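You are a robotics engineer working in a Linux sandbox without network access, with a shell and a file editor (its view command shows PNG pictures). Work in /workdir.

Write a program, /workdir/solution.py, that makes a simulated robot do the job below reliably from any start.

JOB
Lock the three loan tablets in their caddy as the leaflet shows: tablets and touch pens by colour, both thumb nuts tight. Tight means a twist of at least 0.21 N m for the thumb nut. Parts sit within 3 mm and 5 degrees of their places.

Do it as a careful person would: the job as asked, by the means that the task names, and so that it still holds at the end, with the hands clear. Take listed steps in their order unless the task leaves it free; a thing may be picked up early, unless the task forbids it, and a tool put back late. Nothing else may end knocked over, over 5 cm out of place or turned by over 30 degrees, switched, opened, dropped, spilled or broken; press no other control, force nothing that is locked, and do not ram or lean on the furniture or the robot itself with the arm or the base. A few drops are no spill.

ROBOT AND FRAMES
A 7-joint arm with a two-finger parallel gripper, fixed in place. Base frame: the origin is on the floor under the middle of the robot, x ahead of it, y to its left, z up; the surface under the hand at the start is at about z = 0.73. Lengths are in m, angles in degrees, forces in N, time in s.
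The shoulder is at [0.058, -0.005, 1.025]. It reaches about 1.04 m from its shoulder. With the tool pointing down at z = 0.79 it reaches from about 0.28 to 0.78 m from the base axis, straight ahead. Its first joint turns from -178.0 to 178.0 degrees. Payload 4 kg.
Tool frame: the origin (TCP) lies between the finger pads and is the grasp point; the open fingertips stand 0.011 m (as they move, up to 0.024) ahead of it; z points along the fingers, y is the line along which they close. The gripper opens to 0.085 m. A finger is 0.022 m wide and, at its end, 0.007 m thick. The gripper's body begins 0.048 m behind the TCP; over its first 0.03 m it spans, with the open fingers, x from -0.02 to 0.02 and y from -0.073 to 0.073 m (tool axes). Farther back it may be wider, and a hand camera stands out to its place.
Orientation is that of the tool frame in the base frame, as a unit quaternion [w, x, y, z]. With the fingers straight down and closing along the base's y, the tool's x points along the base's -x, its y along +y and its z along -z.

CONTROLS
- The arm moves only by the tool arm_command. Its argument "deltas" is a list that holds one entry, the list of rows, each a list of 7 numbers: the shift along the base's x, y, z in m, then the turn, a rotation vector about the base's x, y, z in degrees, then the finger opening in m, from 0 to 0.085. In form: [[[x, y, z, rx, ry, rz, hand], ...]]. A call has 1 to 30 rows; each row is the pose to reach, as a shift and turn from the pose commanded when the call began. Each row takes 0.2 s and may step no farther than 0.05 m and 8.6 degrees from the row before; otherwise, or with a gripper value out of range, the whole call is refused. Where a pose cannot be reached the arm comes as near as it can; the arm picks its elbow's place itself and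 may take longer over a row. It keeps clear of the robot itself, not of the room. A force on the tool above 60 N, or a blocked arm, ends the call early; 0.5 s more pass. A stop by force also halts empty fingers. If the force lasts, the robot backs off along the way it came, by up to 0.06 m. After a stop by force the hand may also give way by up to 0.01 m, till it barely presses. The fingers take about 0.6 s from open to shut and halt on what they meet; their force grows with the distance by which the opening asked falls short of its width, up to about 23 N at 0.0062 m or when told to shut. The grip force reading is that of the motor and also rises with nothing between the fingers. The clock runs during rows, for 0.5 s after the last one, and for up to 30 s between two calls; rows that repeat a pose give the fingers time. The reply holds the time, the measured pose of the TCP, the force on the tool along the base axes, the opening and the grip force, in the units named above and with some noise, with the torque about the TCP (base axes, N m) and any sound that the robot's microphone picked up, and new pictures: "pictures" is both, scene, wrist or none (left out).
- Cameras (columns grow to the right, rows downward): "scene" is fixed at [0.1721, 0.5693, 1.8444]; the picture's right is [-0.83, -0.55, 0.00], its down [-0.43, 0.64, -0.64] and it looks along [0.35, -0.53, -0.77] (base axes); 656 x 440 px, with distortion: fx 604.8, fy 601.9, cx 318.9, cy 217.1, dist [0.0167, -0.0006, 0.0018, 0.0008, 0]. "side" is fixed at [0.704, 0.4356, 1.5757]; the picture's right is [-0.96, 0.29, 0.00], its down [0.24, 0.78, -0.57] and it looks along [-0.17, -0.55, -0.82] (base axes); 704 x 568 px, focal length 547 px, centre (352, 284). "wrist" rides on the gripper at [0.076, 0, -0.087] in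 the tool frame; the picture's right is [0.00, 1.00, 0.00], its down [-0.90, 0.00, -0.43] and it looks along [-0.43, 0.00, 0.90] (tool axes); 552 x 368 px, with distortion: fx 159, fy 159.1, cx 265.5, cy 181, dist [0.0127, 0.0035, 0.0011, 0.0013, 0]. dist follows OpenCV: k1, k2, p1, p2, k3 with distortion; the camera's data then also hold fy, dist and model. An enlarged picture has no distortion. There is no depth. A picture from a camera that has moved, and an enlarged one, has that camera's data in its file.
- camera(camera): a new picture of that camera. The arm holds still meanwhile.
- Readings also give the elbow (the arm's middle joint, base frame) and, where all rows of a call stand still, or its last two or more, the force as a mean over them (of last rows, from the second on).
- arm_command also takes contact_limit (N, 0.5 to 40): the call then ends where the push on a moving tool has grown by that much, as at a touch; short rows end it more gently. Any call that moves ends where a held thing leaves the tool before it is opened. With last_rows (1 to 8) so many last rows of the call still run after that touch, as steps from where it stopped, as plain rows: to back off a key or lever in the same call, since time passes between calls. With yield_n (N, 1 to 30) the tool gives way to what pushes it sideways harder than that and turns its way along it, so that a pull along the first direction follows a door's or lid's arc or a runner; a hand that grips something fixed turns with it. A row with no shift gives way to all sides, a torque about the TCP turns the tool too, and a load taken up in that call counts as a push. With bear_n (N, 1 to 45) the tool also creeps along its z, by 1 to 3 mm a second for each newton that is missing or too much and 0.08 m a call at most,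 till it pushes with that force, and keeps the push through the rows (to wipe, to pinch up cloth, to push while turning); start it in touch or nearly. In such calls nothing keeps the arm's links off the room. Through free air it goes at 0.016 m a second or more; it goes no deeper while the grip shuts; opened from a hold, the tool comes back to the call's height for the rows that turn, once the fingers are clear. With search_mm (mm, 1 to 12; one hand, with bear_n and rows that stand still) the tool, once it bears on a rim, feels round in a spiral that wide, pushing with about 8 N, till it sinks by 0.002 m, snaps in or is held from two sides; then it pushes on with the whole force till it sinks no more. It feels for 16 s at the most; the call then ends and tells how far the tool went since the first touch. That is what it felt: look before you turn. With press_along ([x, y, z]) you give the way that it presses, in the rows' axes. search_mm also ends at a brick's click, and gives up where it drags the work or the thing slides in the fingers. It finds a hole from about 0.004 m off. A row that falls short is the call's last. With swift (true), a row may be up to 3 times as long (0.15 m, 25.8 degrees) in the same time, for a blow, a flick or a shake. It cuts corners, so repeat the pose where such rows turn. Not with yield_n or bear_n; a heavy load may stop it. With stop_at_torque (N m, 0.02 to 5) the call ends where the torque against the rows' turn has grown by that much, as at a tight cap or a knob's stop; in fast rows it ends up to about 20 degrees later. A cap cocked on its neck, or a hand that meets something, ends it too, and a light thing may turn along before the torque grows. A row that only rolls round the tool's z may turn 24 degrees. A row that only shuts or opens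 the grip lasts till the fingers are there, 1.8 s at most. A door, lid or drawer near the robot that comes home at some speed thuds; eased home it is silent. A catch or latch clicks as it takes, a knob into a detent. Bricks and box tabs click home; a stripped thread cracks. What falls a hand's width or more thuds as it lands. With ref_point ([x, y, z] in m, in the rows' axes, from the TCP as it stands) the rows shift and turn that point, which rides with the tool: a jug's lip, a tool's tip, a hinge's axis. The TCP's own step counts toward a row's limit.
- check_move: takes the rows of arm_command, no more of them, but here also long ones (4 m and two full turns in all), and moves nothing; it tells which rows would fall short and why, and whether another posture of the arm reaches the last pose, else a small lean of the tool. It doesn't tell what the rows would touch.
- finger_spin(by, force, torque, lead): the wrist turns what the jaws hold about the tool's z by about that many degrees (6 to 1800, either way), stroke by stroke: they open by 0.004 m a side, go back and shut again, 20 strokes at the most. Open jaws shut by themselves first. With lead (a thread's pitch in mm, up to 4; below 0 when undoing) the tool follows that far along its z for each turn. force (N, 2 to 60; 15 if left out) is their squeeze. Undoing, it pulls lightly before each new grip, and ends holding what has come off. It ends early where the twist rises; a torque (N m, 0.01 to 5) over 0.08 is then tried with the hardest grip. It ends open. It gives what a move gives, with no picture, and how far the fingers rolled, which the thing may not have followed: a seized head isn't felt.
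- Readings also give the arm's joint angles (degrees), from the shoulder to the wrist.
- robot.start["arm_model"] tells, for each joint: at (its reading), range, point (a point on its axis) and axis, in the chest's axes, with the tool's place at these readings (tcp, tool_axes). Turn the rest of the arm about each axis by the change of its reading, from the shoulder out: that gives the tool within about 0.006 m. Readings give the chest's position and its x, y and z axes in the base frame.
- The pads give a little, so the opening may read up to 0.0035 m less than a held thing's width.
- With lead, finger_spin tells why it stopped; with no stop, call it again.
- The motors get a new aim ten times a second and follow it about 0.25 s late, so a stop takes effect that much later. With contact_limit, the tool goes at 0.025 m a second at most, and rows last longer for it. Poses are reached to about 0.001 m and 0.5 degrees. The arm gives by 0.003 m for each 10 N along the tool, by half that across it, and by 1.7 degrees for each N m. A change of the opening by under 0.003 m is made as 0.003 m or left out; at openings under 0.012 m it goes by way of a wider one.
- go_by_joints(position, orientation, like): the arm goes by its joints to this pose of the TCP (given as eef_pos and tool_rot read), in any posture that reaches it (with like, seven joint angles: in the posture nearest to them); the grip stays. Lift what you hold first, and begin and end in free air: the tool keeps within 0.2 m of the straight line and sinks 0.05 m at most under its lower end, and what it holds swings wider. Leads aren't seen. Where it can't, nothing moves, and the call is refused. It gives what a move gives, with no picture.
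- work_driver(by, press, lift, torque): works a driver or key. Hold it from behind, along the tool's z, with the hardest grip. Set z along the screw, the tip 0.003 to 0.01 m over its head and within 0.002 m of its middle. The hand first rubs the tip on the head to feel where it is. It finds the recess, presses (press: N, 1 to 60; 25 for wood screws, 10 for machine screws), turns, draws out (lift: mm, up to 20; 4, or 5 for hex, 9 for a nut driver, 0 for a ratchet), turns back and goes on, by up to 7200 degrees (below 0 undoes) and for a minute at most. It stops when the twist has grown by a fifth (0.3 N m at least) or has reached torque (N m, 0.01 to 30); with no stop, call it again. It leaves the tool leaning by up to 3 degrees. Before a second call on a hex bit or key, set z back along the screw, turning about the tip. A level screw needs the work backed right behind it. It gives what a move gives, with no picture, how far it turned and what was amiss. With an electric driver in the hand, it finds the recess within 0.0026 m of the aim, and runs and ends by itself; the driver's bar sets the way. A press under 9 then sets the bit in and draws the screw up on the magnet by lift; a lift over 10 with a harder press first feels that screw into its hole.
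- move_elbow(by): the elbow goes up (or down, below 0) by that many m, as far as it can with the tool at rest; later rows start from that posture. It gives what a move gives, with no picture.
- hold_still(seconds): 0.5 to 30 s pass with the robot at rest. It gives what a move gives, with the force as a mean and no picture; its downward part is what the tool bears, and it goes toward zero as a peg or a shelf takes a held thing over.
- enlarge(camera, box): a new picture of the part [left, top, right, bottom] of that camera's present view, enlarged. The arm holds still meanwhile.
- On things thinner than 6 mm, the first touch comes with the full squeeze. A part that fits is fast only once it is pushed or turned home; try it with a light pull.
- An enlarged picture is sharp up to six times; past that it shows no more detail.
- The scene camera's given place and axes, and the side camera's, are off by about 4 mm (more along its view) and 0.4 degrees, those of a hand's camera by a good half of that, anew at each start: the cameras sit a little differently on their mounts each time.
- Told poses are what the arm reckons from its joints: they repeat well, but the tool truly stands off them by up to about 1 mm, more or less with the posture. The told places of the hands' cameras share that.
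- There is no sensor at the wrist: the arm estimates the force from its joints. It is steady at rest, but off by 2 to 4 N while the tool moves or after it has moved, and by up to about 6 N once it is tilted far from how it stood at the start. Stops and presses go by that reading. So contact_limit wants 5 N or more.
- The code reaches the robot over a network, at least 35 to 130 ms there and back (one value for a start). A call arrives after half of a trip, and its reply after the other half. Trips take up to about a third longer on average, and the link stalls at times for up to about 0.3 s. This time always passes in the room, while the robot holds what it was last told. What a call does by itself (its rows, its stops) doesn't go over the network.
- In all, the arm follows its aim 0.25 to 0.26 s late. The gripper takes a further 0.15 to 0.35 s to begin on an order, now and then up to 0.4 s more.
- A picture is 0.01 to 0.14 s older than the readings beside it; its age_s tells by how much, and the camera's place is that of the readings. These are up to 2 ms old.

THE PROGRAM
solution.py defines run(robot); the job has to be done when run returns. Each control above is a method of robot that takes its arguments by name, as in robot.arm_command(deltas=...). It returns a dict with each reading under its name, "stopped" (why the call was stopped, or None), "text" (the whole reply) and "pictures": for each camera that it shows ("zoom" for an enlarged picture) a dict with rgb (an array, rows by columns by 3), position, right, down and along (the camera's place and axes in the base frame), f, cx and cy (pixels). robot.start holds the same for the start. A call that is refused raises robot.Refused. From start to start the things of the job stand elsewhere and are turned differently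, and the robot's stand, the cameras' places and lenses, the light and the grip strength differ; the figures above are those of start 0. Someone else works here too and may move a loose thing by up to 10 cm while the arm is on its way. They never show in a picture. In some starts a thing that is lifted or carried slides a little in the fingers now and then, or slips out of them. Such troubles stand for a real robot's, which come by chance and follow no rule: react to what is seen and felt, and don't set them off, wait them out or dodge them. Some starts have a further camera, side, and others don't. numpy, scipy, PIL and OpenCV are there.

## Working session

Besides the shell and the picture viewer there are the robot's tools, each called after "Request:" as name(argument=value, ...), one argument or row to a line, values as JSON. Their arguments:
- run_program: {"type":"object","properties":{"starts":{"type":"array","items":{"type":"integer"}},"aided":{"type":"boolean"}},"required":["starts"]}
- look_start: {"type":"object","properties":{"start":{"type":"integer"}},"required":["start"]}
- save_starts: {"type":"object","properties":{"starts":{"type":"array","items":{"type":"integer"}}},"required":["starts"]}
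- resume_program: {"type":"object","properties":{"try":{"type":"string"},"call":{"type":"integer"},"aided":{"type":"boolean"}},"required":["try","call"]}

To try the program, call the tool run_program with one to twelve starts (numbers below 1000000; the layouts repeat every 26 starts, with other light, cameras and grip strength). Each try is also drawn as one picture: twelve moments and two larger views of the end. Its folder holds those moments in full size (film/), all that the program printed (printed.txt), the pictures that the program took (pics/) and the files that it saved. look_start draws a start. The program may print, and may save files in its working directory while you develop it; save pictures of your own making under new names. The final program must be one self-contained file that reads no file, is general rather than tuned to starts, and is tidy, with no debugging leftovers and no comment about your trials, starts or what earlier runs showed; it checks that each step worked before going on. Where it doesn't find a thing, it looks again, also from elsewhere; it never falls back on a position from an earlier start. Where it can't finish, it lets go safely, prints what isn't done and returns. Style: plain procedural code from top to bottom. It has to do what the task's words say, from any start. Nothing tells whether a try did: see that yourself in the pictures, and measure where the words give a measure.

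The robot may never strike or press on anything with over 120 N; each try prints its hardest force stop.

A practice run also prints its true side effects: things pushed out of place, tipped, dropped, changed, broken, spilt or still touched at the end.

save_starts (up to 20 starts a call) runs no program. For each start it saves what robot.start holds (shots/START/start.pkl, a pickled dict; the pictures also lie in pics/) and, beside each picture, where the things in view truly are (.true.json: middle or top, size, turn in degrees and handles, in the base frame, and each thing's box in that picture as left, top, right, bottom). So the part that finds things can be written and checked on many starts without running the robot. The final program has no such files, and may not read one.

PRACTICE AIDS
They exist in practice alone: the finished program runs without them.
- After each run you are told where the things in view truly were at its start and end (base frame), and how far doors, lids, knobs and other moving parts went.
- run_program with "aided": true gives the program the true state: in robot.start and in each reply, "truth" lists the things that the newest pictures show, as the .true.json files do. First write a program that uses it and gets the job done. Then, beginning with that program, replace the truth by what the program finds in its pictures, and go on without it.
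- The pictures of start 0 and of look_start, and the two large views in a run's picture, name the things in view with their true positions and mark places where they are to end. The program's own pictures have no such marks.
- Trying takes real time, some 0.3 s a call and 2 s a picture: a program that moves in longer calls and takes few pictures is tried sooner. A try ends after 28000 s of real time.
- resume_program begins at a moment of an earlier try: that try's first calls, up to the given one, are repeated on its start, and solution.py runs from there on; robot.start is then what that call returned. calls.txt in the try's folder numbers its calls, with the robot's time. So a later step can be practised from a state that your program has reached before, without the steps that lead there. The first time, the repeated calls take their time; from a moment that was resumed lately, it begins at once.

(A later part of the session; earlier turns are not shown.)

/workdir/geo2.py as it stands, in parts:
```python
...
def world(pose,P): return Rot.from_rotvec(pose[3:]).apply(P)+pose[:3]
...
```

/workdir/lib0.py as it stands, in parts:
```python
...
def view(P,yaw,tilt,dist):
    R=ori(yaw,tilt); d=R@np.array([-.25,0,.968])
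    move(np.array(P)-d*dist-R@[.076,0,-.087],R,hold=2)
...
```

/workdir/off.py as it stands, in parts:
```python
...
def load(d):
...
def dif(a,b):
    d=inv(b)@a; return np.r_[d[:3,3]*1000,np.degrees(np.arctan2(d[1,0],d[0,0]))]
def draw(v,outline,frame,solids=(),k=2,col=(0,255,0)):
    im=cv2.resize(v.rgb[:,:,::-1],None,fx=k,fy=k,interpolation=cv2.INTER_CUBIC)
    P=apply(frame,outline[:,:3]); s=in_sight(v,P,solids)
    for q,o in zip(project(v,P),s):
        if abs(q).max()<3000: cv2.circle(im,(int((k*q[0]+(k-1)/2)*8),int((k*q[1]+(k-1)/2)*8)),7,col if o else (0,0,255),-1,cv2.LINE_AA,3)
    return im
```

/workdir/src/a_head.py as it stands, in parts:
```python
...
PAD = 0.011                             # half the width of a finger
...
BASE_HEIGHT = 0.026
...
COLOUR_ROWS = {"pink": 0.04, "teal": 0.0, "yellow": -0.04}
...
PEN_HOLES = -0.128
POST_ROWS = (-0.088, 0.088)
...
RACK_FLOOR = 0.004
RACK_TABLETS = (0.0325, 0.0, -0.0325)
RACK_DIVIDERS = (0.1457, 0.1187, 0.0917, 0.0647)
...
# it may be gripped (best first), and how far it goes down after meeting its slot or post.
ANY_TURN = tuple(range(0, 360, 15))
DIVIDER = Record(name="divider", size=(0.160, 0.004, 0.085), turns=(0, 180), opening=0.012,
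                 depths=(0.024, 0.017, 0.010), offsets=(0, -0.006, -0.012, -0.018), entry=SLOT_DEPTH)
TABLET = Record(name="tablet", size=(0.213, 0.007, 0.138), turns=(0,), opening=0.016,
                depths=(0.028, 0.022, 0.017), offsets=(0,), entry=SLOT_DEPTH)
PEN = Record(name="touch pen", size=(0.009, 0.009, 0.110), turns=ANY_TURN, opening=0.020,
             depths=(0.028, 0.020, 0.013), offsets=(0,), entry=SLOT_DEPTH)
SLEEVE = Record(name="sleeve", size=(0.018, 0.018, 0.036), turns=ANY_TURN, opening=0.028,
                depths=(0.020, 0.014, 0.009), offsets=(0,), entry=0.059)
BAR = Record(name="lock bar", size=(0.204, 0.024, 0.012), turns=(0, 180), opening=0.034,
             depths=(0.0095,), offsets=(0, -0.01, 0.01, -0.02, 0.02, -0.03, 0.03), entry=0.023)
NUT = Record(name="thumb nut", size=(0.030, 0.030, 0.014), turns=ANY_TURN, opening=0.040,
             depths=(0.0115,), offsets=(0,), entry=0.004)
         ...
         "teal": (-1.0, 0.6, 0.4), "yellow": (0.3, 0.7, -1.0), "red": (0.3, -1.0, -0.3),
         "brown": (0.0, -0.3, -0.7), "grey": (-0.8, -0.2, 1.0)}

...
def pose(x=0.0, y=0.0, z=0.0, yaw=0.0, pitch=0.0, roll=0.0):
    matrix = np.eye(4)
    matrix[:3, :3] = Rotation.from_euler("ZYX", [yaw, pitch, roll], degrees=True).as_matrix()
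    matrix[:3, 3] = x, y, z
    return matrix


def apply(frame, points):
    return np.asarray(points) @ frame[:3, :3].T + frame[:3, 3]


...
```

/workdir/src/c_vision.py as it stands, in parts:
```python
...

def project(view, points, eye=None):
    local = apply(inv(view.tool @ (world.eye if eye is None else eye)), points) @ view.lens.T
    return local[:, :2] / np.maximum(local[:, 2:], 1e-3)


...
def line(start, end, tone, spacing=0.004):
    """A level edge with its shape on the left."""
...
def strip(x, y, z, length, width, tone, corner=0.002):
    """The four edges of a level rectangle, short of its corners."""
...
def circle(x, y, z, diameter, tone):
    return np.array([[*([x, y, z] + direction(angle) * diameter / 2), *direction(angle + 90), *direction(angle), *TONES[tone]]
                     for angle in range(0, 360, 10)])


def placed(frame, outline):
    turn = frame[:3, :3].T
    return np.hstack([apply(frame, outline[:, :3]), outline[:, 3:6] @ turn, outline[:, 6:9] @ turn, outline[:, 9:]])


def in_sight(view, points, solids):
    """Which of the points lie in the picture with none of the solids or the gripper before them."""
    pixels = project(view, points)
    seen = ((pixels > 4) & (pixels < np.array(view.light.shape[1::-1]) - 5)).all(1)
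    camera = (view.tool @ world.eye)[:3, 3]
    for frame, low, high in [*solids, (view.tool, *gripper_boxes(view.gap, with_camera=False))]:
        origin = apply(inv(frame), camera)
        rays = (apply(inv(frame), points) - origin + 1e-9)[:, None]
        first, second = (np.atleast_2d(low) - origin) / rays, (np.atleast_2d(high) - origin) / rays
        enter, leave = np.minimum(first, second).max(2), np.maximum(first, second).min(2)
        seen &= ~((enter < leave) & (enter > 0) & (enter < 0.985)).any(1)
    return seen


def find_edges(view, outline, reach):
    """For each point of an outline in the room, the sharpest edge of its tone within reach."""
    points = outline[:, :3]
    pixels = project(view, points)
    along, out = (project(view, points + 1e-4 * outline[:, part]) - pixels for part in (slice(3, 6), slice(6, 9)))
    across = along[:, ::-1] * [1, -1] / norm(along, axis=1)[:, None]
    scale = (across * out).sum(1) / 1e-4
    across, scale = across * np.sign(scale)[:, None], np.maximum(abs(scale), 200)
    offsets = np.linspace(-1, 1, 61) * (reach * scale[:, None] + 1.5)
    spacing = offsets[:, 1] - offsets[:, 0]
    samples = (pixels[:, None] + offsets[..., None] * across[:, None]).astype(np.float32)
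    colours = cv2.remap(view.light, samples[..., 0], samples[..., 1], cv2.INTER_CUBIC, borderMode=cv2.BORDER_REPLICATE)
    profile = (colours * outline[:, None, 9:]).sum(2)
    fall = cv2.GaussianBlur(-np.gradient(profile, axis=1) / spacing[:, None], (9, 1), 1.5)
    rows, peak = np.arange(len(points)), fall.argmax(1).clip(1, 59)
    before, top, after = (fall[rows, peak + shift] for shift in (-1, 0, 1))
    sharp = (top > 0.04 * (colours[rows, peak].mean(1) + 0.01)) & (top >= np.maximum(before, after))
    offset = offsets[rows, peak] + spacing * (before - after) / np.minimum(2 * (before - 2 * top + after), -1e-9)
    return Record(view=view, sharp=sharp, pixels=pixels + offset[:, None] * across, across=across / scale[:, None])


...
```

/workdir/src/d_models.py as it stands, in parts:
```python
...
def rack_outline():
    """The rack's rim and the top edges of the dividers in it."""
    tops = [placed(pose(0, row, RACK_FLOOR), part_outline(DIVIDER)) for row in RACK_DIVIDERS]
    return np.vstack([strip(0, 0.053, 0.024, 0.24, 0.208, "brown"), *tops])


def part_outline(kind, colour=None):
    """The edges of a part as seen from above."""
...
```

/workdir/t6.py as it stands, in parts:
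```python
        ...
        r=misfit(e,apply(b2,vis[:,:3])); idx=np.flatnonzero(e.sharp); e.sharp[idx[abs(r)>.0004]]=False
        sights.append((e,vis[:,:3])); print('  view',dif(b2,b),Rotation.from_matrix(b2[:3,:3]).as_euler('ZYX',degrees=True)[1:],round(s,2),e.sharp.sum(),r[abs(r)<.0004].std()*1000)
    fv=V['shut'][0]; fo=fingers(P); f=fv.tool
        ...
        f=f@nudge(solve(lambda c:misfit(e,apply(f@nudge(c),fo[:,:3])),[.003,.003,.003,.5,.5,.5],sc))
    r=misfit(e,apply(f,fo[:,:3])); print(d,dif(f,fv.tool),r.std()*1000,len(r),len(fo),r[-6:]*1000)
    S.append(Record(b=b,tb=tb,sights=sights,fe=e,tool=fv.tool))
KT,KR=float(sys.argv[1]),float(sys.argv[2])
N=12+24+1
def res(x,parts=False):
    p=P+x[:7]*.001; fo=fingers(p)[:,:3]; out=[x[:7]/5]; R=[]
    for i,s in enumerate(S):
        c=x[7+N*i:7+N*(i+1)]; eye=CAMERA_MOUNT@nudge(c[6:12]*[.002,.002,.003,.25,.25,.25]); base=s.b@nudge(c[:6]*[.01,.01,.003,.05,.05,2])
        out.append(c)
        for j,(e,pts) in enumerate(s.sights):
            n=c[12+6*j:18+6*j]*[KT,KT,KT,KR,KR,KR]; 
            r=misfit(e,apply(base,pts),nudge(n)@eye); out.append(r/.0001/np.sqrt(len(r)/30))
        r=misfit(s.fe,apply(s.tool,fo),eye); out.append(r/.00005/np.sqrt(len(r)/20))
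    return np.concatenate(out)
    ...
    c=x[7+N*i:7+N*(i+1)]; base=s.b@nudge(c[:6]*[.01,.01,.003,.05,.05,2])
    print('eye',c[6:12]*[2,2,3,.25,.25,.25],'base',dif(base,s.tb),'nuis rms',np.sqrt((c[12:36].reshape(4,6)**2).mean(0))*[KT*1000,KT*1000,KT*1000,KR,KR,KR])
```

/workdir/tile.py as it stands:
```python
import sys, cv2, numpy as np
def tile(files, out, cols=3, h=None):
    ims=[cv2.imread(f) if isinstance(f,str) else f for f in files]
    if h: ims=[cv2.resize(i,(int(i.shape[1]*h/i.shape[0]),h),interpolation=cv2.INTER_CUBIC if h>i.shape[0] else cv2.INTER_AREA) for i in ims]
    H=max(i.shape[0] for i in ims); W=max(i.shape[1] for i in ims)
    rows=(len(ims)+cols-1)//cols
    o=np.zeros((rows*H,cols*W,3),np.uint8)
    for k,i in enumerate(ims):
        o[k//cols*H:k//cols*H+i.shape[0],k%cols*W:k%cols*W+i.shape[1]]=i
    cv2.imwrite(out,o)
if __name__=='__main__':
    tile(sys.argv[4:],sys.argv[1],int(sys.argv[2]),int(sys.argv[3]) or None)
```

```bash
cd /workdir && python3 - <<'E'
s=open('src/c_vision.py').read()
a=s.index("    samples = (pixels[:, None] + offsets"); b=s.index("    rows, peak = np.arange")
s=s[:a]+'''    samples = [(pixels[:, None] + (offsets + shift)[..., None] * across[:, None]).astype(np.float32) for shift in (-0.9, -0.4, 0.4, 0.9)]
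    colours = np.array([cv2.remap(view.light, points, None, cv2.INTER_CUBIC, borderMode=cv2.BORDER_REPLICATE) for points in samples])
    fall = ((colours[0] + colours[1] - colours[2] - colours[3]) * outline[:, None, 9:]).sum(2) / 2.6
'''+s[b:]
s=s.replace("colours[rows, peak].mean(1)","colours[:, rows, peak].mean((0, 2))")
open('src/c_vision.py','w').write(s)
E
python3 t7.py && python3 t6.py .0004 .08
```

```text
          rimy-  rimy+  rimx+  rimx-   pink   hole  taby-  taby+  tabx+  tabx-   teal yellow  divy-  divy+  divx+  divx-
rt1 0      0.02   0.02   2.05   0.14  -0.16   0.01  -0.06  -0.03   0.19   0.08   0.16  -0.05  -0.06  -0.12  -0.05  -0.33 [-0.08  0.    0.36]
rt1 1      0.05   0.01   1.91  -0.02  -0.15   0.02  -0.06  -0.04   0.03   0.17   0.12  -0.03  -0.13  -0.09  -0.19  -0.11 [0.   0.02 0.29]
rt1 2      0.01   0.05   1.90   0.02  -0.14   0.08  -0.07  -0.06  -0.15   0.10   0.17  -0.08  -0.12  -0.12   0.04  -0.08 [-0.09  0.05  0.25]
rt1 3      0.11  -0.01   2.24  -0.00  -0.15   0.06  -0.06  -0.04   0.10   0.11   0.10  -0.05  -0.10  -0.08   0.01  -0.09 [-0.03 -0.04  0.27]
t12 0      0.21   0.11  -0.05   0.06  -0.15  -0.03  -0.09  -0.11   0.06   0.03   0.13  -0.09  -0.13  -0.16  -0.13  -0.13 [-0.08 -0.    0.35]
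t12 1      0.06  -0.04   0.04   0.06  -0.05   0.04  -0.09  -0.08   0.20   0.07   0.08  -0.10  -0.16  -0.11  -0.01  -0.11 [0.01 0.04 0.26]
t12 2      0.09   0.02   0.08   0.02  -0.14   0.06  -0.06  -0.07  -0.05   0.07   0.09  -0.05  -0.14  -0.09  -0.20  -0.08 [-0.1   0.02  0.25]
t12 3     -0.03   0.10   0.09  -0.00  -0.13   0.02  -0.07  -0.09   0.15   0.16   0.14  -0.04  -0.12  -0.08  -0.04  -0.07 [-0.01 -0.04  0.26]
t18 0      0.06   0.04   1.68  -0.00  -0.20   0.03  -0.07  -0.06   0.06   0.08   0.24  -0.04  -0.10  -0.09  -0.13   0.00 [-0.08 -0.    0.35]
t18 1      0.11   0.02   1.33  -0.03  -0.16   0.03  -0.07  -0.07   0.05   0.08   0.20  -0.00  -0.16  -0.11  -0.10  -0.06 [0.02 0.03 0.27]
t18 2     -0.01   0.05  -0.00   0.00  -0.14  -0.00  -0.09  -0.06  -0.19   0.05   0.24  -0.02  -0.12  -0.13   0.05  -0.11 [-0.09  0.05  0.25]
t18 3      0.03   0.01   1.49  -0.01  -0.16   0.02  -0.07  -0.07  -0.01   0.17   0.19   0.00  -0.11  -0.10   0.23  -0.07 [-0.02 -0.04  0.26]
t24 0      0.05   0.05   1.33   0.24  -0.18   0.06  -0.05  -0.04  -0.02   0.00   0.12  -0.07  -0.10  -0.12  -0.21  -0.15 [-0.08  0.    0.36]
t24 1      0.04   0.01   1.91  -0.02  -0.11   0.07  -0.06  -0.05   0.27   0.14   0.10  -0.02  -0.07  -0.10  -0.01  -0.05 [-0.    0.05  0.27]
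t24 2      0.03   0.04   0.11   0.06  -0.12   0.07  -0.02  -0.06   0.11   0.11   0.19  -0.05  -0.08  -0.07  -0.14   0.04 [-0.11 -0.    0.25]
t24 3     -0.02   0.11   1.89   0.03  -0.17   0.04  -0.06  -0.08   0.21   0.08   0.14  -0.02  -0.12  -0.11  -0.00  -0.11 [ 0.01 -0.04  0.27]
rt3 0      0.04   0.10   0.07  -0.35  -0.16   0.08  -0.11  -0.09  -0.01   0.02   0.21  -0.04  -0.16  -0.19  -0.20  -0.03 [0.05 0.   0.35]
rt3 1     -0.05   0.03   0.05   0.26  -0.12   0.02  -0.06  -0.07   0.20   0.16   0.15  -0.01  -0.09  -0.09   0.02  -0.17 [-0.03 -0.04  0.26]
rt3 2      0.01   0.03  -0.02  -0.69  -0.15   0.04  -0.03  -0.06   0.23   0.05   0.15  -0.04  -0.09  -0.07  -0.05  -0.16 [ 0.08 -0.    0.25]
rt3 3      0.03  -0.07   0.07  -0.49  -0.09   0.05  -0.06  -0.05   0.24   0.09   0.16  -0.08  -0.10  -0.10  -0.02  -0.03 [-0.02  0.04  0.26]
rt7 0      0.50   0.11   2.34   0.04  -0.16   0.08  -0.08  -0.05  -0.07  -0.01   0.15  -0.11  -0.10  -0.08  -0.06  -0.12 [-0.08  0.    0.35]
rt7 1      0.20  -0.00   1.80  -0.01  -0.16   0.05  -0.08  -0.08   0.11   0.07   0.01  -0.07  -0.14  -0.09  -0.10  -0.10 [0.02 0.03 0.26]
rt7 2      0.07   0.04   0.05  -0.01  -0.13   0.07  -0.09  -0.07   0.15   0.04   0.08  -0.06  -0.14  -0.11  -0.02  -0.03 [-0.09  0.05  0.25]
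rt7 3      1.89   0.12   2.31  -0.01  -0.10   0.07  -0.07  -0.08   0.14   0.18   0.05  -0.04  -0.11  -0.09   0.04  -0.01 [-0.02 -0.04  0.26]
  view [ 0.02  0.01 -0.02 -0.  ] [ 0.06 -0.13] 0.93 1000 0.14693542745455676
  view [-1.09 -0.31  0.33 -0.06] [-0.06 -0.04] 0.97 1024 0.13170644343037333
  view [-0.75 -0.14 -0.03 -0.03] [ 0.13 -0.03] 0.95 1007 0.13157207821286476
  view [-1.32  1.51  0.14  0.02] [0.14 0.02] 0.95 1024 0.13103670919595495
runs/019_start1 [ 0.84  0.45 -1.26  0.07] 0.0641538513960816 70 70 [-0.03 -0.03 -0.02  0.03  0.03  0.03]
  view [ 0.05  0.05  0.05 -0.  ] [ 0.14 -0.35] 0.94 983 0.16535015070148898
  view [ 1.61  3.03 -0.39 -0.03] [ 0.04 -0.07] 0.97 1014 0.1478943209185302
  view [-1.15  0.59  0.18 -0.05] [ 0.14 -0.3 ] 0.99 1035 0.14204800960568137
  view [-2.55 -0.62 -0.65  0.02] [ 0.13 -0.21] 0.98 1036 0.1445908714474925
runs/019_start12 [ 4.62  1.62 -7.59 -0.27] 0.05574644726561016 70 70 [-0.04  0.02  0.02  0.02  0.    0.  ]
  view [0.09 0.02 0.   0.01] [ 0.24 -0.17] 0.92 971 0.15866026168815373
  view [-0.69  1.33 -0.21  0.06] [-0.   -0.21] 0.96 1008 0.13398450945832957
  view [ 0.38 -0.43  0.69  0.01] [ 0.13 -0.2 ] 0.94 998 0.13462494297858787
  view [-0.66 -2.26 -0.11  0.07] [ 0.31 -0.17] 0.93 1001 0.12057334400672437
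runs/019_start18 [ 3.43 -1.26 -2.8   0.14] 0.09303212579279696 70 70 [-0.04 -0.03 -0.02 -0.    0.03  0.06]
  view [-0.08  0.03  0.01 -0.  ] [-0.15 -0.3 ] 0.92 969 0.1478713827543915
  view [ 1.26  3.01 -0.54  0.03] [-0.18  0.1 ] 0.95 1026 0.12604985672029403
  view [ 0.18  0.66 -0.03 -0.03] [-0.14 -0.2 ] 0.96 1005 0.13531752130488237
  view [-4.47  1.69 -1.11  0.05] [ 0.05 -0.25] 0.95 1023 0.13965000258772545
runs/019_start24 [ 2.21  2.82 -1.94 -0.08] 0.049432462450652144 70 70 [ 0.02  0.02  0.03 -0.02 -0.02 -0.02]
  view [ 0.08 -0.   -0.06 -0.  ] [0.12 0.01] 0.93 999 0.16481739755723623
  view [ 2.67 -0.44 -0.78 -0.03] [ 0.11 -0.01] 0.97 1030 0.1251852018446974
  view [ 0.21 -0.1   0.38 -0.03] [0.04 0.  ] 0.95 999 0.1368757301507116
  view [-1.79  3.3  -0.77 -0.  ] [-0.03  0.07] 0.96 1030 0.12898837756490572
runs/019_start3 [ 3.36 -2.6  -4.86  0.02] 0.07385706338525273 70 70 [-0.03 -0.04 -0.04  0.04  0.05  0.05]
  view [ 0.1   0.   -0.01  0.  ] [0.26 0.01] 0.9 943 0.14811114021038957
  view [ 2.04  0.2   0.65 -0.05] [0.17 0.04] 0.94 974 0.131354686301104
  view [-0.54  0.5  -0.01 -0.  ] [0.24 0.05] 0.96 1008 0.14471140738308383
  view [ 0.02 -0.52  0.05 -0.06] [0.05 0.12] 0.91 974 0.13306929625831737
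runs/019_start7 [ 3.53  0.81 -6.93 -0.17] 0.0662412297930214 70 70 [-0.13 -0.    0.01 -0.01 -0.01  0.11]
P [-13.89  20.7    5.63   5.64   0.79   0.8    0.  ] cost 2367.25953405929
eye [-0.36  0.08 -4.35  0.1  -0.06  0.03] base [-0.22 -0.1   1.25  0.05] nuis rms [0.45 0.27 0.19 0.04 0.08 0.04]
eye [-1.19  0.67  2.86  0.09 -0.18  0.39] base [ 0.33 -0.39  1.94 -0.33] nuis rms [0.52 0.27 0.25 0.05 0.09 0.03]
eye [ 1.44  1.88  2.68 -0.2  -0.16 -0.26] base [-1.18 -0.62 -2.39 -0.48] nuis rms [0.92 0.45 0.35 0.05 0.15 0.03]
eye [-2.55  0.67 -3.93 -0.02 -0.2   0.06] base [ 0.8  -0.11  1.8   0.13] nuis rms [0.49 0.29 0.36 0.03 0.09 0.02]
eye [ 2.71  0.72  0.55  0.02 -0.01  0.01] base [-0.89  0.55  2.08 -0.07] nuis rms [0.51 0.16 0.33 0.03 0.07 0.02]
eye [-0.67  0.5   6.71 -0.07 -0.    0.29] base [-1.35  0.67 -2.5   0.3 ] nuis rms [1.03 0.46 0.51 0.03 0.16 0.03]
```

```bash
cd /workdir && python3 - <<'E'
s=open('t6.py').read()
s=s.replace("out.append(c)\n","out.append(c); K=np.diag([1+c[36]*FS,1+c[36]*FS,1,1.]); eye=eye@inv(K)\n").replace("N=12+24+1","N=12+24+1; FS=float(sys.argv[3])")
s=s.replace("print('  view'","0 and print('  view'").replace("print(d,dif(f,fv","0 and print(d,dif(f,fv").replace("'base',dif","'f%',round(c[36]*FS*100,2),'base',dif")
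open('t6.py','w').write(s)
E
python3 t6.py .0004 .08 .02; grep -h '"f"\|"fy"\|"cx"' shots/*/pics/*wrist.json | sort | uniq -c | head; cat shots/3/pics/*wrist.json | head -c 900; python3 - <<'E'
import json,glob
for c in ('wrist','scene'):
  print([ (lambda j:(round(j['f'],1),round(j['cx'],1)))(json.load(open(f))) for f in sorted(glob.glob('/workdir/shots/*/pics/*%s.json'%c))])
E
```

```text
P [-13.92  20.76   5.65   5.65   0.8    0.8    0.  ] cost 2293.7300570254883
eye [-0.36 -0.02 -5.14  0.08 -0.07  0.03] f% 0.52 base [-0.23 -0.08  0.57  0.05] nuis rms [0.31 0.25 0.32 0.03 0.08 0.03]
eye [-1.18  0.56  1.99  0.06 -0.18  0.39] f% 0.65 base [ 0.33 -0.38  1.05 -0.33] nuis rms [0.31 0.26 0.27 0.05 0.1  0.02]
eye [ 1.43  1.92  3.27 -0.16 -0.16 -0.27] f% -0.84 base [-1.1  -0.68 -0.69 -0.48] nuis rms [0.5  0.42 0.22 0.04 0.14 0.03]
eye [-2.56  0.53 -5.03 -0.06 -0.19  0.06] f% 0.79 base [ 0.78 -0.12  0.71  0.13] nuis rms [0.27 0.26 0.29 0.03 0.1  0.01]
eye [ 2.72  0.59 -0.53 -0.02 -0.01  0.  ] f% 0.82 base [-0.85  0.54  0.91 -0.07] nuis rms [0.3  0.14 0.31 0.03 0.07 0.02]
eye [-0.69  0.52  7.38 -0.03  0.01  0.28] f% -1.0 base [-1.25  0.62 -0.48  0.3 ] nuis rms [0.59 0.41 0.37 0.03 0.14 0.03]
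      1 {"position": [0.0856, -0.4336, 1.0772], "right": [-0.0002, 1.0, -0.0002], "down": [0.9036, 0.0003, 0.4284], "along": [0.4284, -0.0001, -0.9036], "f": 159.0, "cx": 265.5, "cy": 181.0, "fy": 159.1, "dist": [0.0127, 0.0035, 0.0011, 0.0013, 0], "model": "radial", "age_s": 0.017}
      1 {"position": [0.1264, 0.4131, 1.0962], "right": [0.0, 1.0, 0.0008], "down": [0.9026, -0.0003, 0.4303], "along": [0.4303, 0.0007, -0.9026], "f": 159.0, "cx": 265.5, "cy": 181.0, "fy": 159.1, "dist": [0.0127, 0.0035, 0.0011, 0.0013, 0], "model": "radial", "age_s": 0.05}
      1 {"position": [0.2098, 0.3623, 1.1184], "right": [-0.0004, 1.0, -0.0001], "down": [0.9027, 0.0004, 0.4305], "along": [0.4305, 0.0001, -0.9027], "f": 159.0, "cx": 265.5, "cy": 181.0, "fy": 159.1, "dist": [0.0127, 0.0035, 0.0011, 0.0013, 0], "model": "radial", "age_s": 0.1}
      1 {"position": [0.2212, 0.3632, 1.0982], "right": [-0.0019, 1.0, -0.0011], "down": [0.9035, 0.0022, 0.4287], "along": [0.4287, -0.0001, -0.9035], "f": 159.0, "cx": 265.5, "cy": 181.0, "fy": 159.1, "dist": [0.0127, 0.0035, 0.0011, 0.0013, 0], "model": "radial", "age_s": 0.05}
      1 {"position": [0.2289, 0.3429, 1.1405], "right": [0.0036, 1.0, 0.0], "down": [0.9032, -0.0033, 0.4291], "along": [0.4291, -0.0015, -0.9032], "f": 159.0, "cx": 265.5, "cy": 181.0, "fy": 159.1, "dist": [0.0127, 0.0035, 0.0011, 0.0013, 0], "model": "radial", "age_s": 0.038}
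      1 {"position": [0.2363, 0.3394, 1.1169], "right": [0.0007, 1.0, 0.0007], "down": [0.9027, -0.0008, 0.4303], "along": [0.4304, 0.0004, -0.9027], "f": 159.0, "cx": 265.5, "cy": 181.0, "fy": 159.1, "dist": [0.0127, 0.0035, 0.0011, 0.0013, 0], "model": "radial", "age_s": 0.041}
      1 {"position": [0.2643, 0.3101, 1.0763], "right": [0.0046, 1.0, 0.0007], "down": [0.9029, -0.0044, 0.4297], "along": [0.4297, -0.0014, -0.9029], "f": 159.0, "cx": 265.5, "cy": 181.0, "fy": 159.1, "dist": [0.0127, 0.0035, 0.0011, 0.0013, 0], "model": "radial", "age_s": 0.024}
      1 {"position": [0.2894, -0.3242, 1.1343], "right": [-0.0016, 1.0, -0.0005], "down": [0.9028, 0.0017, 0.43], "along": [0.43, 0.0003, -0.9028], "f": 159.0, "cx": 265.5, "cy": 181.0, "fy": 159.1, "dist": [0.0127, 0.0035, 0.0011, 0.0013, 0], "model": "radial", "age_s": 0.044}
      1 {"position": [0.2922, -0.2752, 1.1193], "right": [-0.0006, 1.0, 0.0001], "down": [0.9028, 0.0005, 0.4302], "along": [0.4302, 0.0003, -0.9028], "f": 159.0, "cx": 265.5, "cy": 181.0, "fy": 159.1, "dist": [0.0127, 0.0035, 0.0011, 0.0013, 0], "model": "radial", "age_s": 0.043}
      1 {"position": [0.3165, 0.3389, 1.1231], "right": [-0.0023, 1.0, -0.0001], "down": [0.902, 0.0021, 0.4316], "along": [0.4316, 0.0009, -0.902], "f": 159.0, "cx": 265.5, "cy": 181.0, "fy": 159.1, "dist": [0.0127, 0.0035, 0.0011, 0.0013, 0], "model": "radial", "age_s": 0.117}
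{"position": [0.3371, 0.3055, 1.0703], "right": [0.0013, 1.0, 0.0005], "down": [0.9025, -0.0014, 0.4308], "along": [0.4308, -0.0001, -0.9025], "f": 159.0, "cx": 265.5, "cy": 181.0, "fy": 159.1, "dist": [0.0127, 0.0035, 0.0011, 0.0013, 0], "model": "radial", "age_s": 0.052}[(159.0, 265.5), (159.0, 265.5), (159.0, 265.5), (159.0, 265.5), (159.0, 265.5), (159.0, 265.5), (159.0, 265.5), (159.0, 265.5), (159.0, 265.5), (159.0, 265.5), (159.0, 265.5), (159.0, 265.5), (159.0, 265.5), (159.0, 265.5), (159.0, 265.5), (159.0, 265.5), (159.0, 265.5), (159.0, 265.5), (159.0, 265.5), (159.0, 265.5), (159.0, 265.5), (159.0, 265.5), (159.0, 265.5), (159.0, 265.5), (159.0, 265.5), (159.0, 265.5)]
[(604.8, 318.9), (417.7, 318.9), (430.1, 318.9), (604.8, 318.9), (604.8, 318.9), (495.8, 318.9), (542.2, 318.9), (604.8, 318.9), (519.4, 318.9), (430.1, 318.9), (604.8, 318.9), (604.8, 318.9), (604.8, 318.9), (604.8, 318.9), (427.5, 318.9), (604.8, 318.9), (562.4, 318.9), (506.6, 318.9), (604.8, 318.9), (492.1, 318.9), (604.8, 318.9), (475.9, 318.9), (604.8, 318.9), (604.8, 318.9), (516.5, 318.9), (487.0, 318.9)]
```

```bash
cd /workdir && cat > t8.py <<'E'
from off import *
ims=[]
for d in ['runs/019_start12','runs/019_start18','runs/019_start24']:
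    V,g,tb,tr=load(d)
    for tag in ('spacer sleeve','thumb nut'):
        for v,t in zip(V[tag],g(tag)):
            q=project(v,[t['centre']])[0].astype(int); ims.append(cv2.resize(v.rgb[max(0,q[1]-70):q[1]+70,max(0,q[0]-70):q[0]+70,::-1],(300,300),interpolation=cv2.INTER_CUBIC))
    ims.append(cv2.resize(V['pens'][0].rgb[:,:,::-1],(445,300)))
tile(ims,'pics/t.png',5,300)
print(sorted({(t['name'],tuple(t['size'])) for t in pickle.load(open(d+'/log.pkl','rb'))[0]['truth']}))
E
python3 t8.py
```

```text
[('caddy base', (0.208, 0.264, 0.169)), ('divider', (0.004, 0.16, 0.085)), ('loan tablet', (0.007, 0.213, 0.138)), ('lock bar', (0.204, 0.024, 0.012)), ('spacer sleeve', (0.018, 0.018, 0.036)), ('thumb nut', (0.03, 0.03, 0.014)), ('touch pen', (0.009, 0.009, 0.11))]
```

View /workdir/pics/t.png

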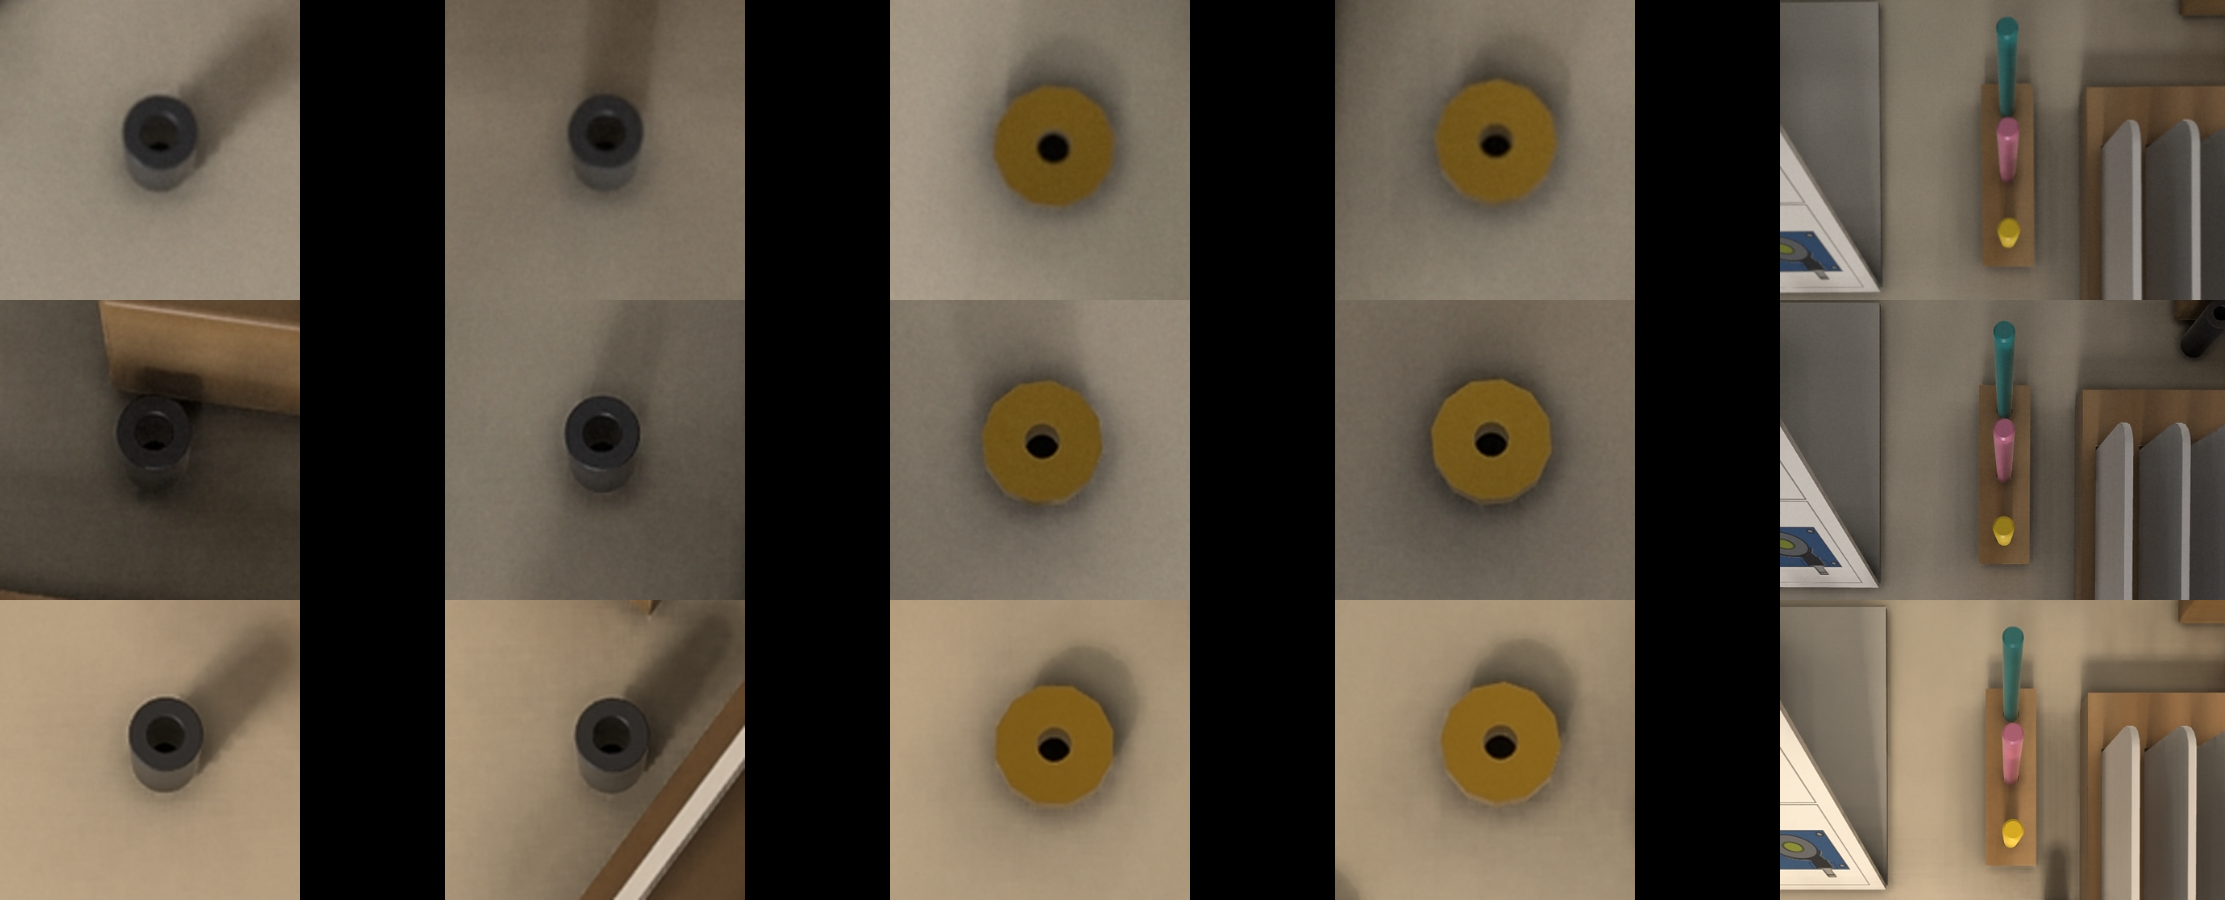

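```bash
cd /workdir && cat > t9.py <<'E'
from off import *
ims=[]
for d in ['runs/019_start12','runs/019_start18']:
    V,g,tb,tr=load(d); world.eye=pickle.load(open(d+'/cal.pkl','rb'))[0]
    for tag in ('rack0','rack1'):
        v=V[tag][0]; f,s=fit(v,rack_outline(),tr,(.005,.005,.002,0,0,2),reach=.005); print(dif(f,tr),s,apply(inv(f),(v.tool@world.eye)[:3,3]))
        ims.append(draw(v,np.vstack([rack_outline()]+[placed(pose(0,r,RACK_FLOOR),part_outline(TABLET,'pink')) for r in RACK_TABLETS]),f))
tile(ims,'pics/t.png',2,640)
E
python3 t9.py
```

```text
[ 1.47 -1.   -3.68  0.79] 0.42408376963350786 [-0.05  0.11  0.34]
[-1.21  0.37  0.27  0.79] 0.6575342465753424 [-0.11  0.11  0.27]
[-0.17 -1.16  0.35 -0.27] 0.6098418277680141 [-0.05  0.1   0.34]
[-3.12 -1.38 -0.17 -0.29] 0.5993150684931506 [-0.11  0.1   0.28]
```

View /workdir/pics/t.png

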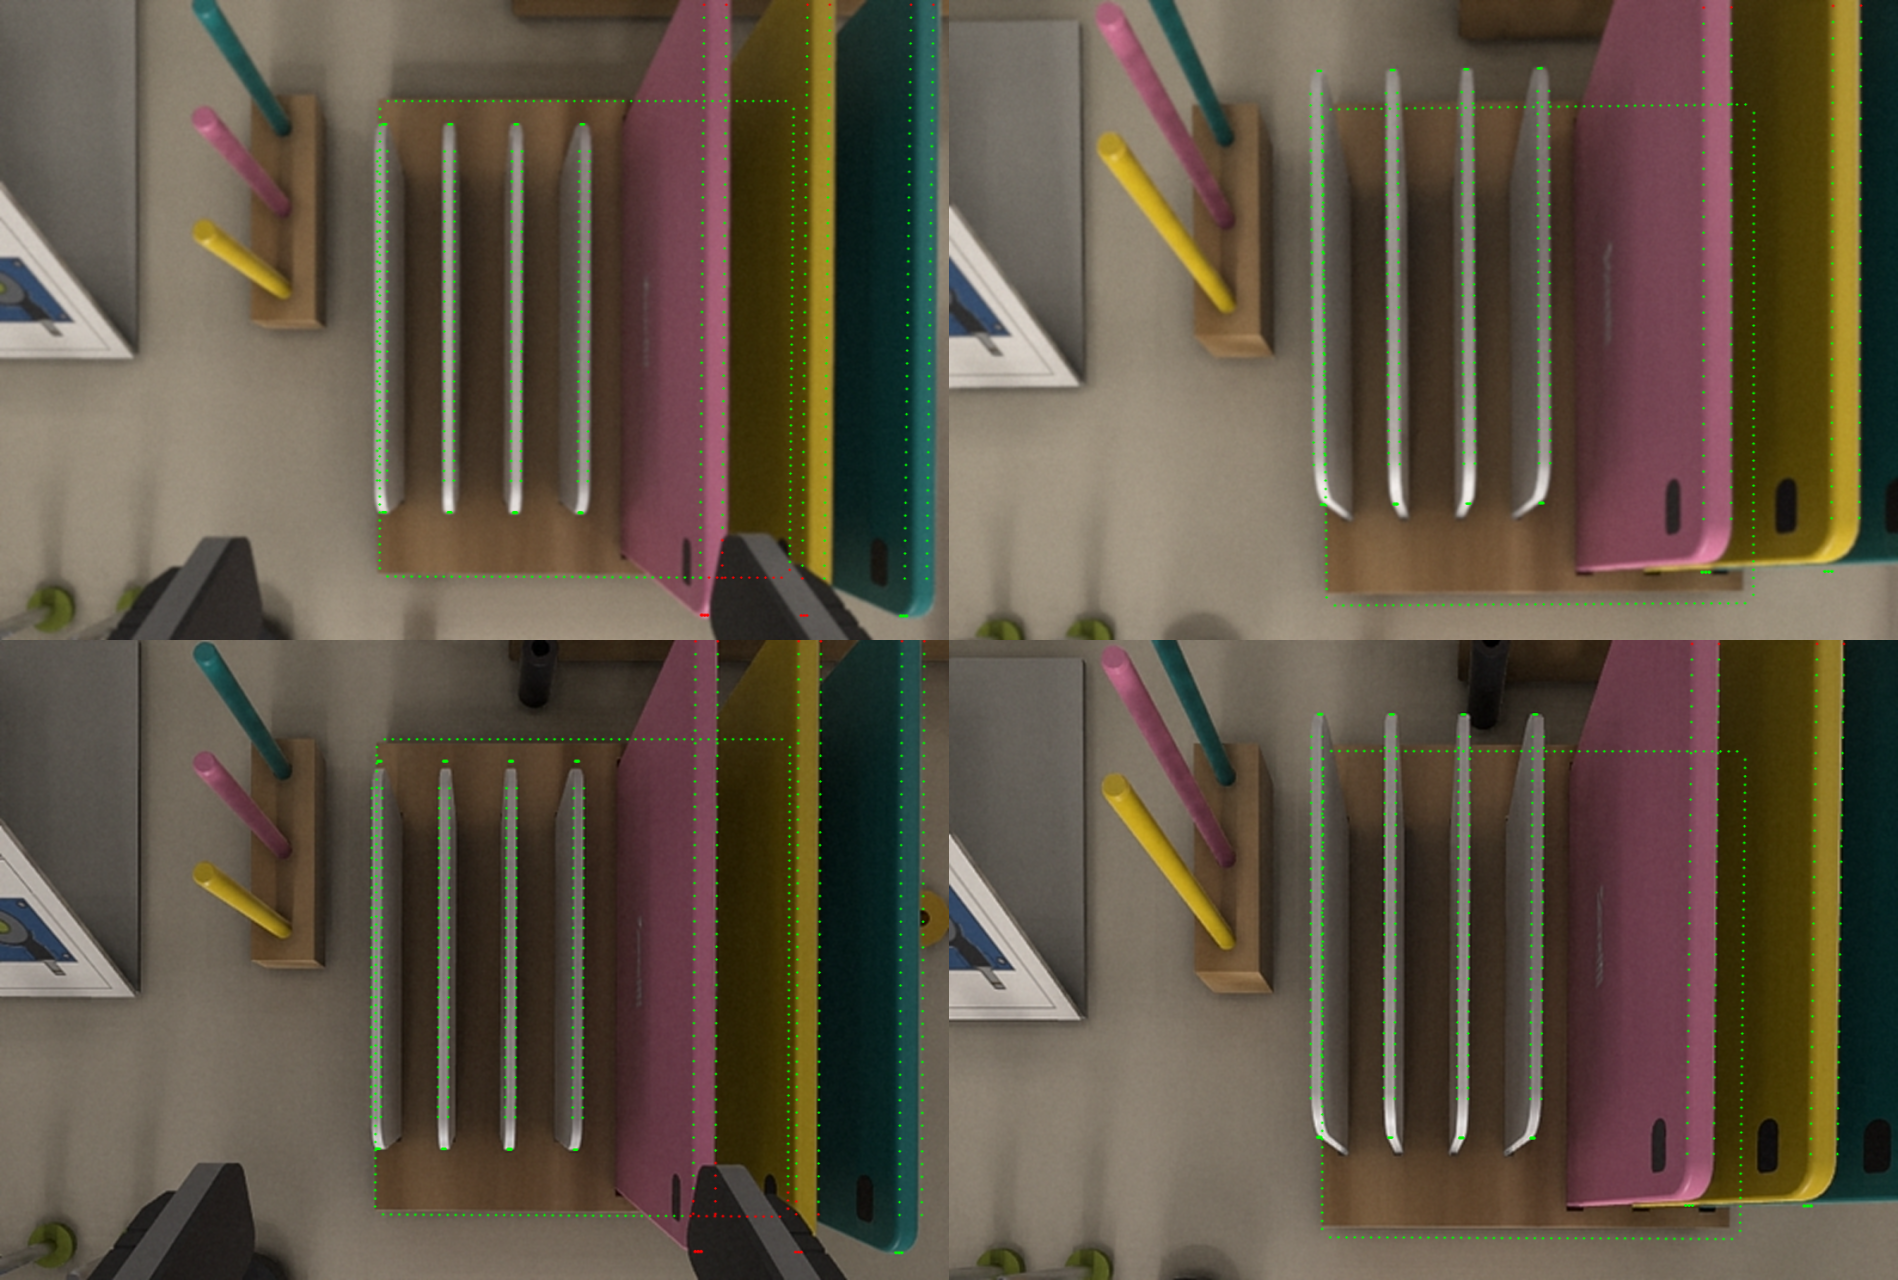

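```bash
cd /workdir && cat > src/d_models.py <<'E'
# ----------------------------------------------------------------------------- what things look like

BASE_PATCHES = [((colour,), (PEN_HOLES, row, BASE_HEIGHT), 0.024, 0.024) for colour, row in COLOUR_ROWS.items()]
RACK_PATCHES = [(tuple(COLOUR_ROWS), (0, row, RACK_FLOOR + TABLET.size[2]), *TABLET.size[:2]) for row in RACK_TABLETS]
LOOSE_PATCHES = {SLEEVE.name: [(("dark",), (0, 0, SLEEVE.size[2]), 0.016, 0.016)],
                 BAR.name: [(("red",), (0, 0, BAR.size[2]), *BAR.size[:2])],
                 NUT.name: [(("yellow",), (0, 0, NUT.size[2]), 0.028, 0.028)]}


def base_outline():
    """The base's rim, its coloured rings and those of its slots and holes that are still empty."""
    outlines = [strip(-0.014, 0, 0, 0.264, 0.208, "grey")]
    outlines += [circle(PEN_HOLES, row, 0, 0.024, colour) for colour, row in COLOUR_ROWS.items()]
    for part in world.parts:
        x, y = part.seat[:2, 3]
        if part.kind is PEN and not part.seated:
            outlines.append(circle(x, y, 0, 0.010, "dark"))
        elif part.kind in (DIVIDER, TABLET) and not part.seated:
            play = 0.0007 if part.kind is DIVIDER else 0.0016
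            outlines.append(strip(x, y, 0, part.kind.size[0] + play, part.kind.size[1] + play, "dark"))
    return np.vstack(outlines)


def plate_outline(kind, tone, camera):
    """The top edge of an upright plate, with those rounded ends that stand out against the ground."""
    length, width, height = kind.size
    top = strip(0, 0, height, length - 2 * CORNER, width, tone)
    outlines = [top[abs(top[:, 3]) > 0.5]]
    for end in (-1, 1):
        slant = np.arctan2(length / 2 - end * camera[0], camera[2] - height + CORNER)
        if slant > -0.02:
            x, z = end * (length / 2 - CORNER + CORNER * np.cos(slant)), height - CORNER + CORNER * np.sin(slant)
            outlines.append(line((x, -0.3 * end * width, z), (x, 0.3 * end * width, z), tone, width / 20))
    return np.vstack(outlines)


def part_outline(kind, colour, camera):
    """The upper edges of a part, for a camera at this place in the part's frame."""
    length, width, height = kind.size
    if kind in (DIVIDER, TABLET):
        return plate_outline(kind, colour or "light", camera)
    if kind is SLEEVE:
        return np.vstack([circle(0, 0, height, width, "dark"), circle(0, 0, height, 0.0094, "dark")])
    if kind is PEN:
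        rim, bores = circle(0, 0, height - 0.0008, width, colour), []
    elif kind is NUT:
        rim, bores = circle(0, 0, height, 0.0295, "yellow"), [circle(0, 0, height, 0.0082, "dark")]
    else:
        rim, bores = strip(0, 0, height, length, width, "red"), [circle(row, 0, height, 0.009, "dark") for row in POST_ROWS]
    sight = camera - rim[:, :3]
    return np.vstack([rim[(sight * rim[:, 6:9]).sum(1) < 0.02 * sight[:, 2]], *bores])


def rack_outline(camera):
    """The rack's rim and the top edges of the dividers in it."""
    frames = [pose(0, row, RACK_FLOOR) for row in RACK_DIVIDERS]
    tops = [placed(frame, part_outline(DIVIDER, None, apply(inv(frame), camera))) for frame in frames]
    return np.vstack([strip(0, 0.053, 0.024, 0.234, 0.208, "wood"), *tops])


def finger_outline():
    """The grey flanks of the shut fingers and the dark seam between them, in the tool's frame."""
    rear, tip, inner, outer = -0.0139, 0.0207, 0.0008, 0.00565
    lines = [line((tip, -0.0005, 0), (tip, 0.0005, 0), "dark", 0.00016)]
    for side in (-1, 1):
        for start, end, spacing in (((rear + 0.001, inner), (tip - 0.002, inner), 0.002),
                                    ((rear + 0.02, outer), (rear + 0.001, outer), 0.002),
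                                    ((rear, 0.005), (rear, 0.0015), 0.0006)):
            lines.append(line(*[(x, side * y, 0) for x, y in (start, end)[::side]], "light", spacing))
    return placed(pose(PAD, pitch=-90), np.vstack(lines))


E
python3 - <<'E'
s=open('/workdir/src/a_head.py').read()
s=s.replace('"brown": (0.0, -0.3, -0.7), "grey"','"wood": (0.6, -0.4, -1.0), "grey"')
s=s.replace("ANY_TURN = tuple","CORNER = 0.012                          # the radius of the plates' top corners\nANY_TURN = tuple")
open('/workdir/src/a_head.py','w').write(s)
s=open('/workdir/src/c_vision.py').read()
s=s.replace('''def project(view''','''def seen_from(view, frame):
    """The place of a view's camera in a frame."""
    return (inv(frame) @ view.tool @ world.eye)[:3, 3]


def project(view''')
s=s.replace('''    camera = (view.tool @ world.eye)[:3, 3]
    for frame, low''','''    for frame, low''').replace("origin = apply(inv(frame), camera)","origin = seen_from(view, frame)")
open('/workdir/src/c_vision.py','w').write(s)
E
cat > t10.py <<'E'
from off import *
# wrist signs
for d in sorted(glob.glob('runs/019_*'))[:3]:
    L=pickle.load(open(d+'/log.pkl','rb'))
    for l in L[1:]:
        r=l['r']; q=r['joint angles']
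        if abs(q[2])>3: continue
        t=r['tool_rot']; R=Rotation.from_quat([*t[1:],t[0]]).as_matrix()
        F=pose(yaw=q[0],pitch=q[1]+q[3])[:3,:3]; print(q,Rotation.from_matrix(F.T@R).as_euler('ZYZ',degrees=True))
print(L[0]['r']['arm_model'])
E
python3 t10.py
```

```text
[40.2, 23.3, 2.4, 99.4, 22.5, 39.3, -53.1] [ -24.81   40.23 -123.47]
[44.3, 40.4, 2.4, 80.8, 22.8, 42.3, -57.7] [ -25.63   43.27 -119.03]
[-23.1, 29.3, 0.1, 90.4, -5.8, 59.3, 78.5] [  5.87  59.27 101.43]
{'at': [-76.27, 21.41, 1.19, 90.36, -0.4, 68.2, -102.49], 'range': [[-175.0, 175.0], [-126.0, 126.0], [-175.0, 175.0], [2.0, 145.0], [-175.0, 175.0], [-117.0, 117.0], [-175.0, 175.0]], 'point': [[0.06, 0.0, -0.1284], [0.0548, -0.0013, 0.0], [0.0668, -0.0774, 0.1959], [0.0913, -0.1506, 0.3917], [0.1392, -0.3382, 0.3143], [0.1606, -0.4342, 0.2751], [0.1606, -0.4343, 0.1076]], 'axis': [[0.0, 0.0, 1.0], [0.9714, 0.2374, 0.0], [-0.0866, 0.3546, -0.931], [0.9758, 0.2186, -0.0076], [-0.2003, 0.9069, 0.3708], [0.9764, 0.2161, -0.001], [0.0009, 0.0009, 1.0]], 'slides': [False, False, False, False, False, False, False], 'tcp': [0.1605, -0.4345, -0.0344], 'tool_axes': [[-1.0, 0.0002, 0.0009], [0.0002, 1.0, -0.0009], [-0.0009, -0.0009, -1.0]]}
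```

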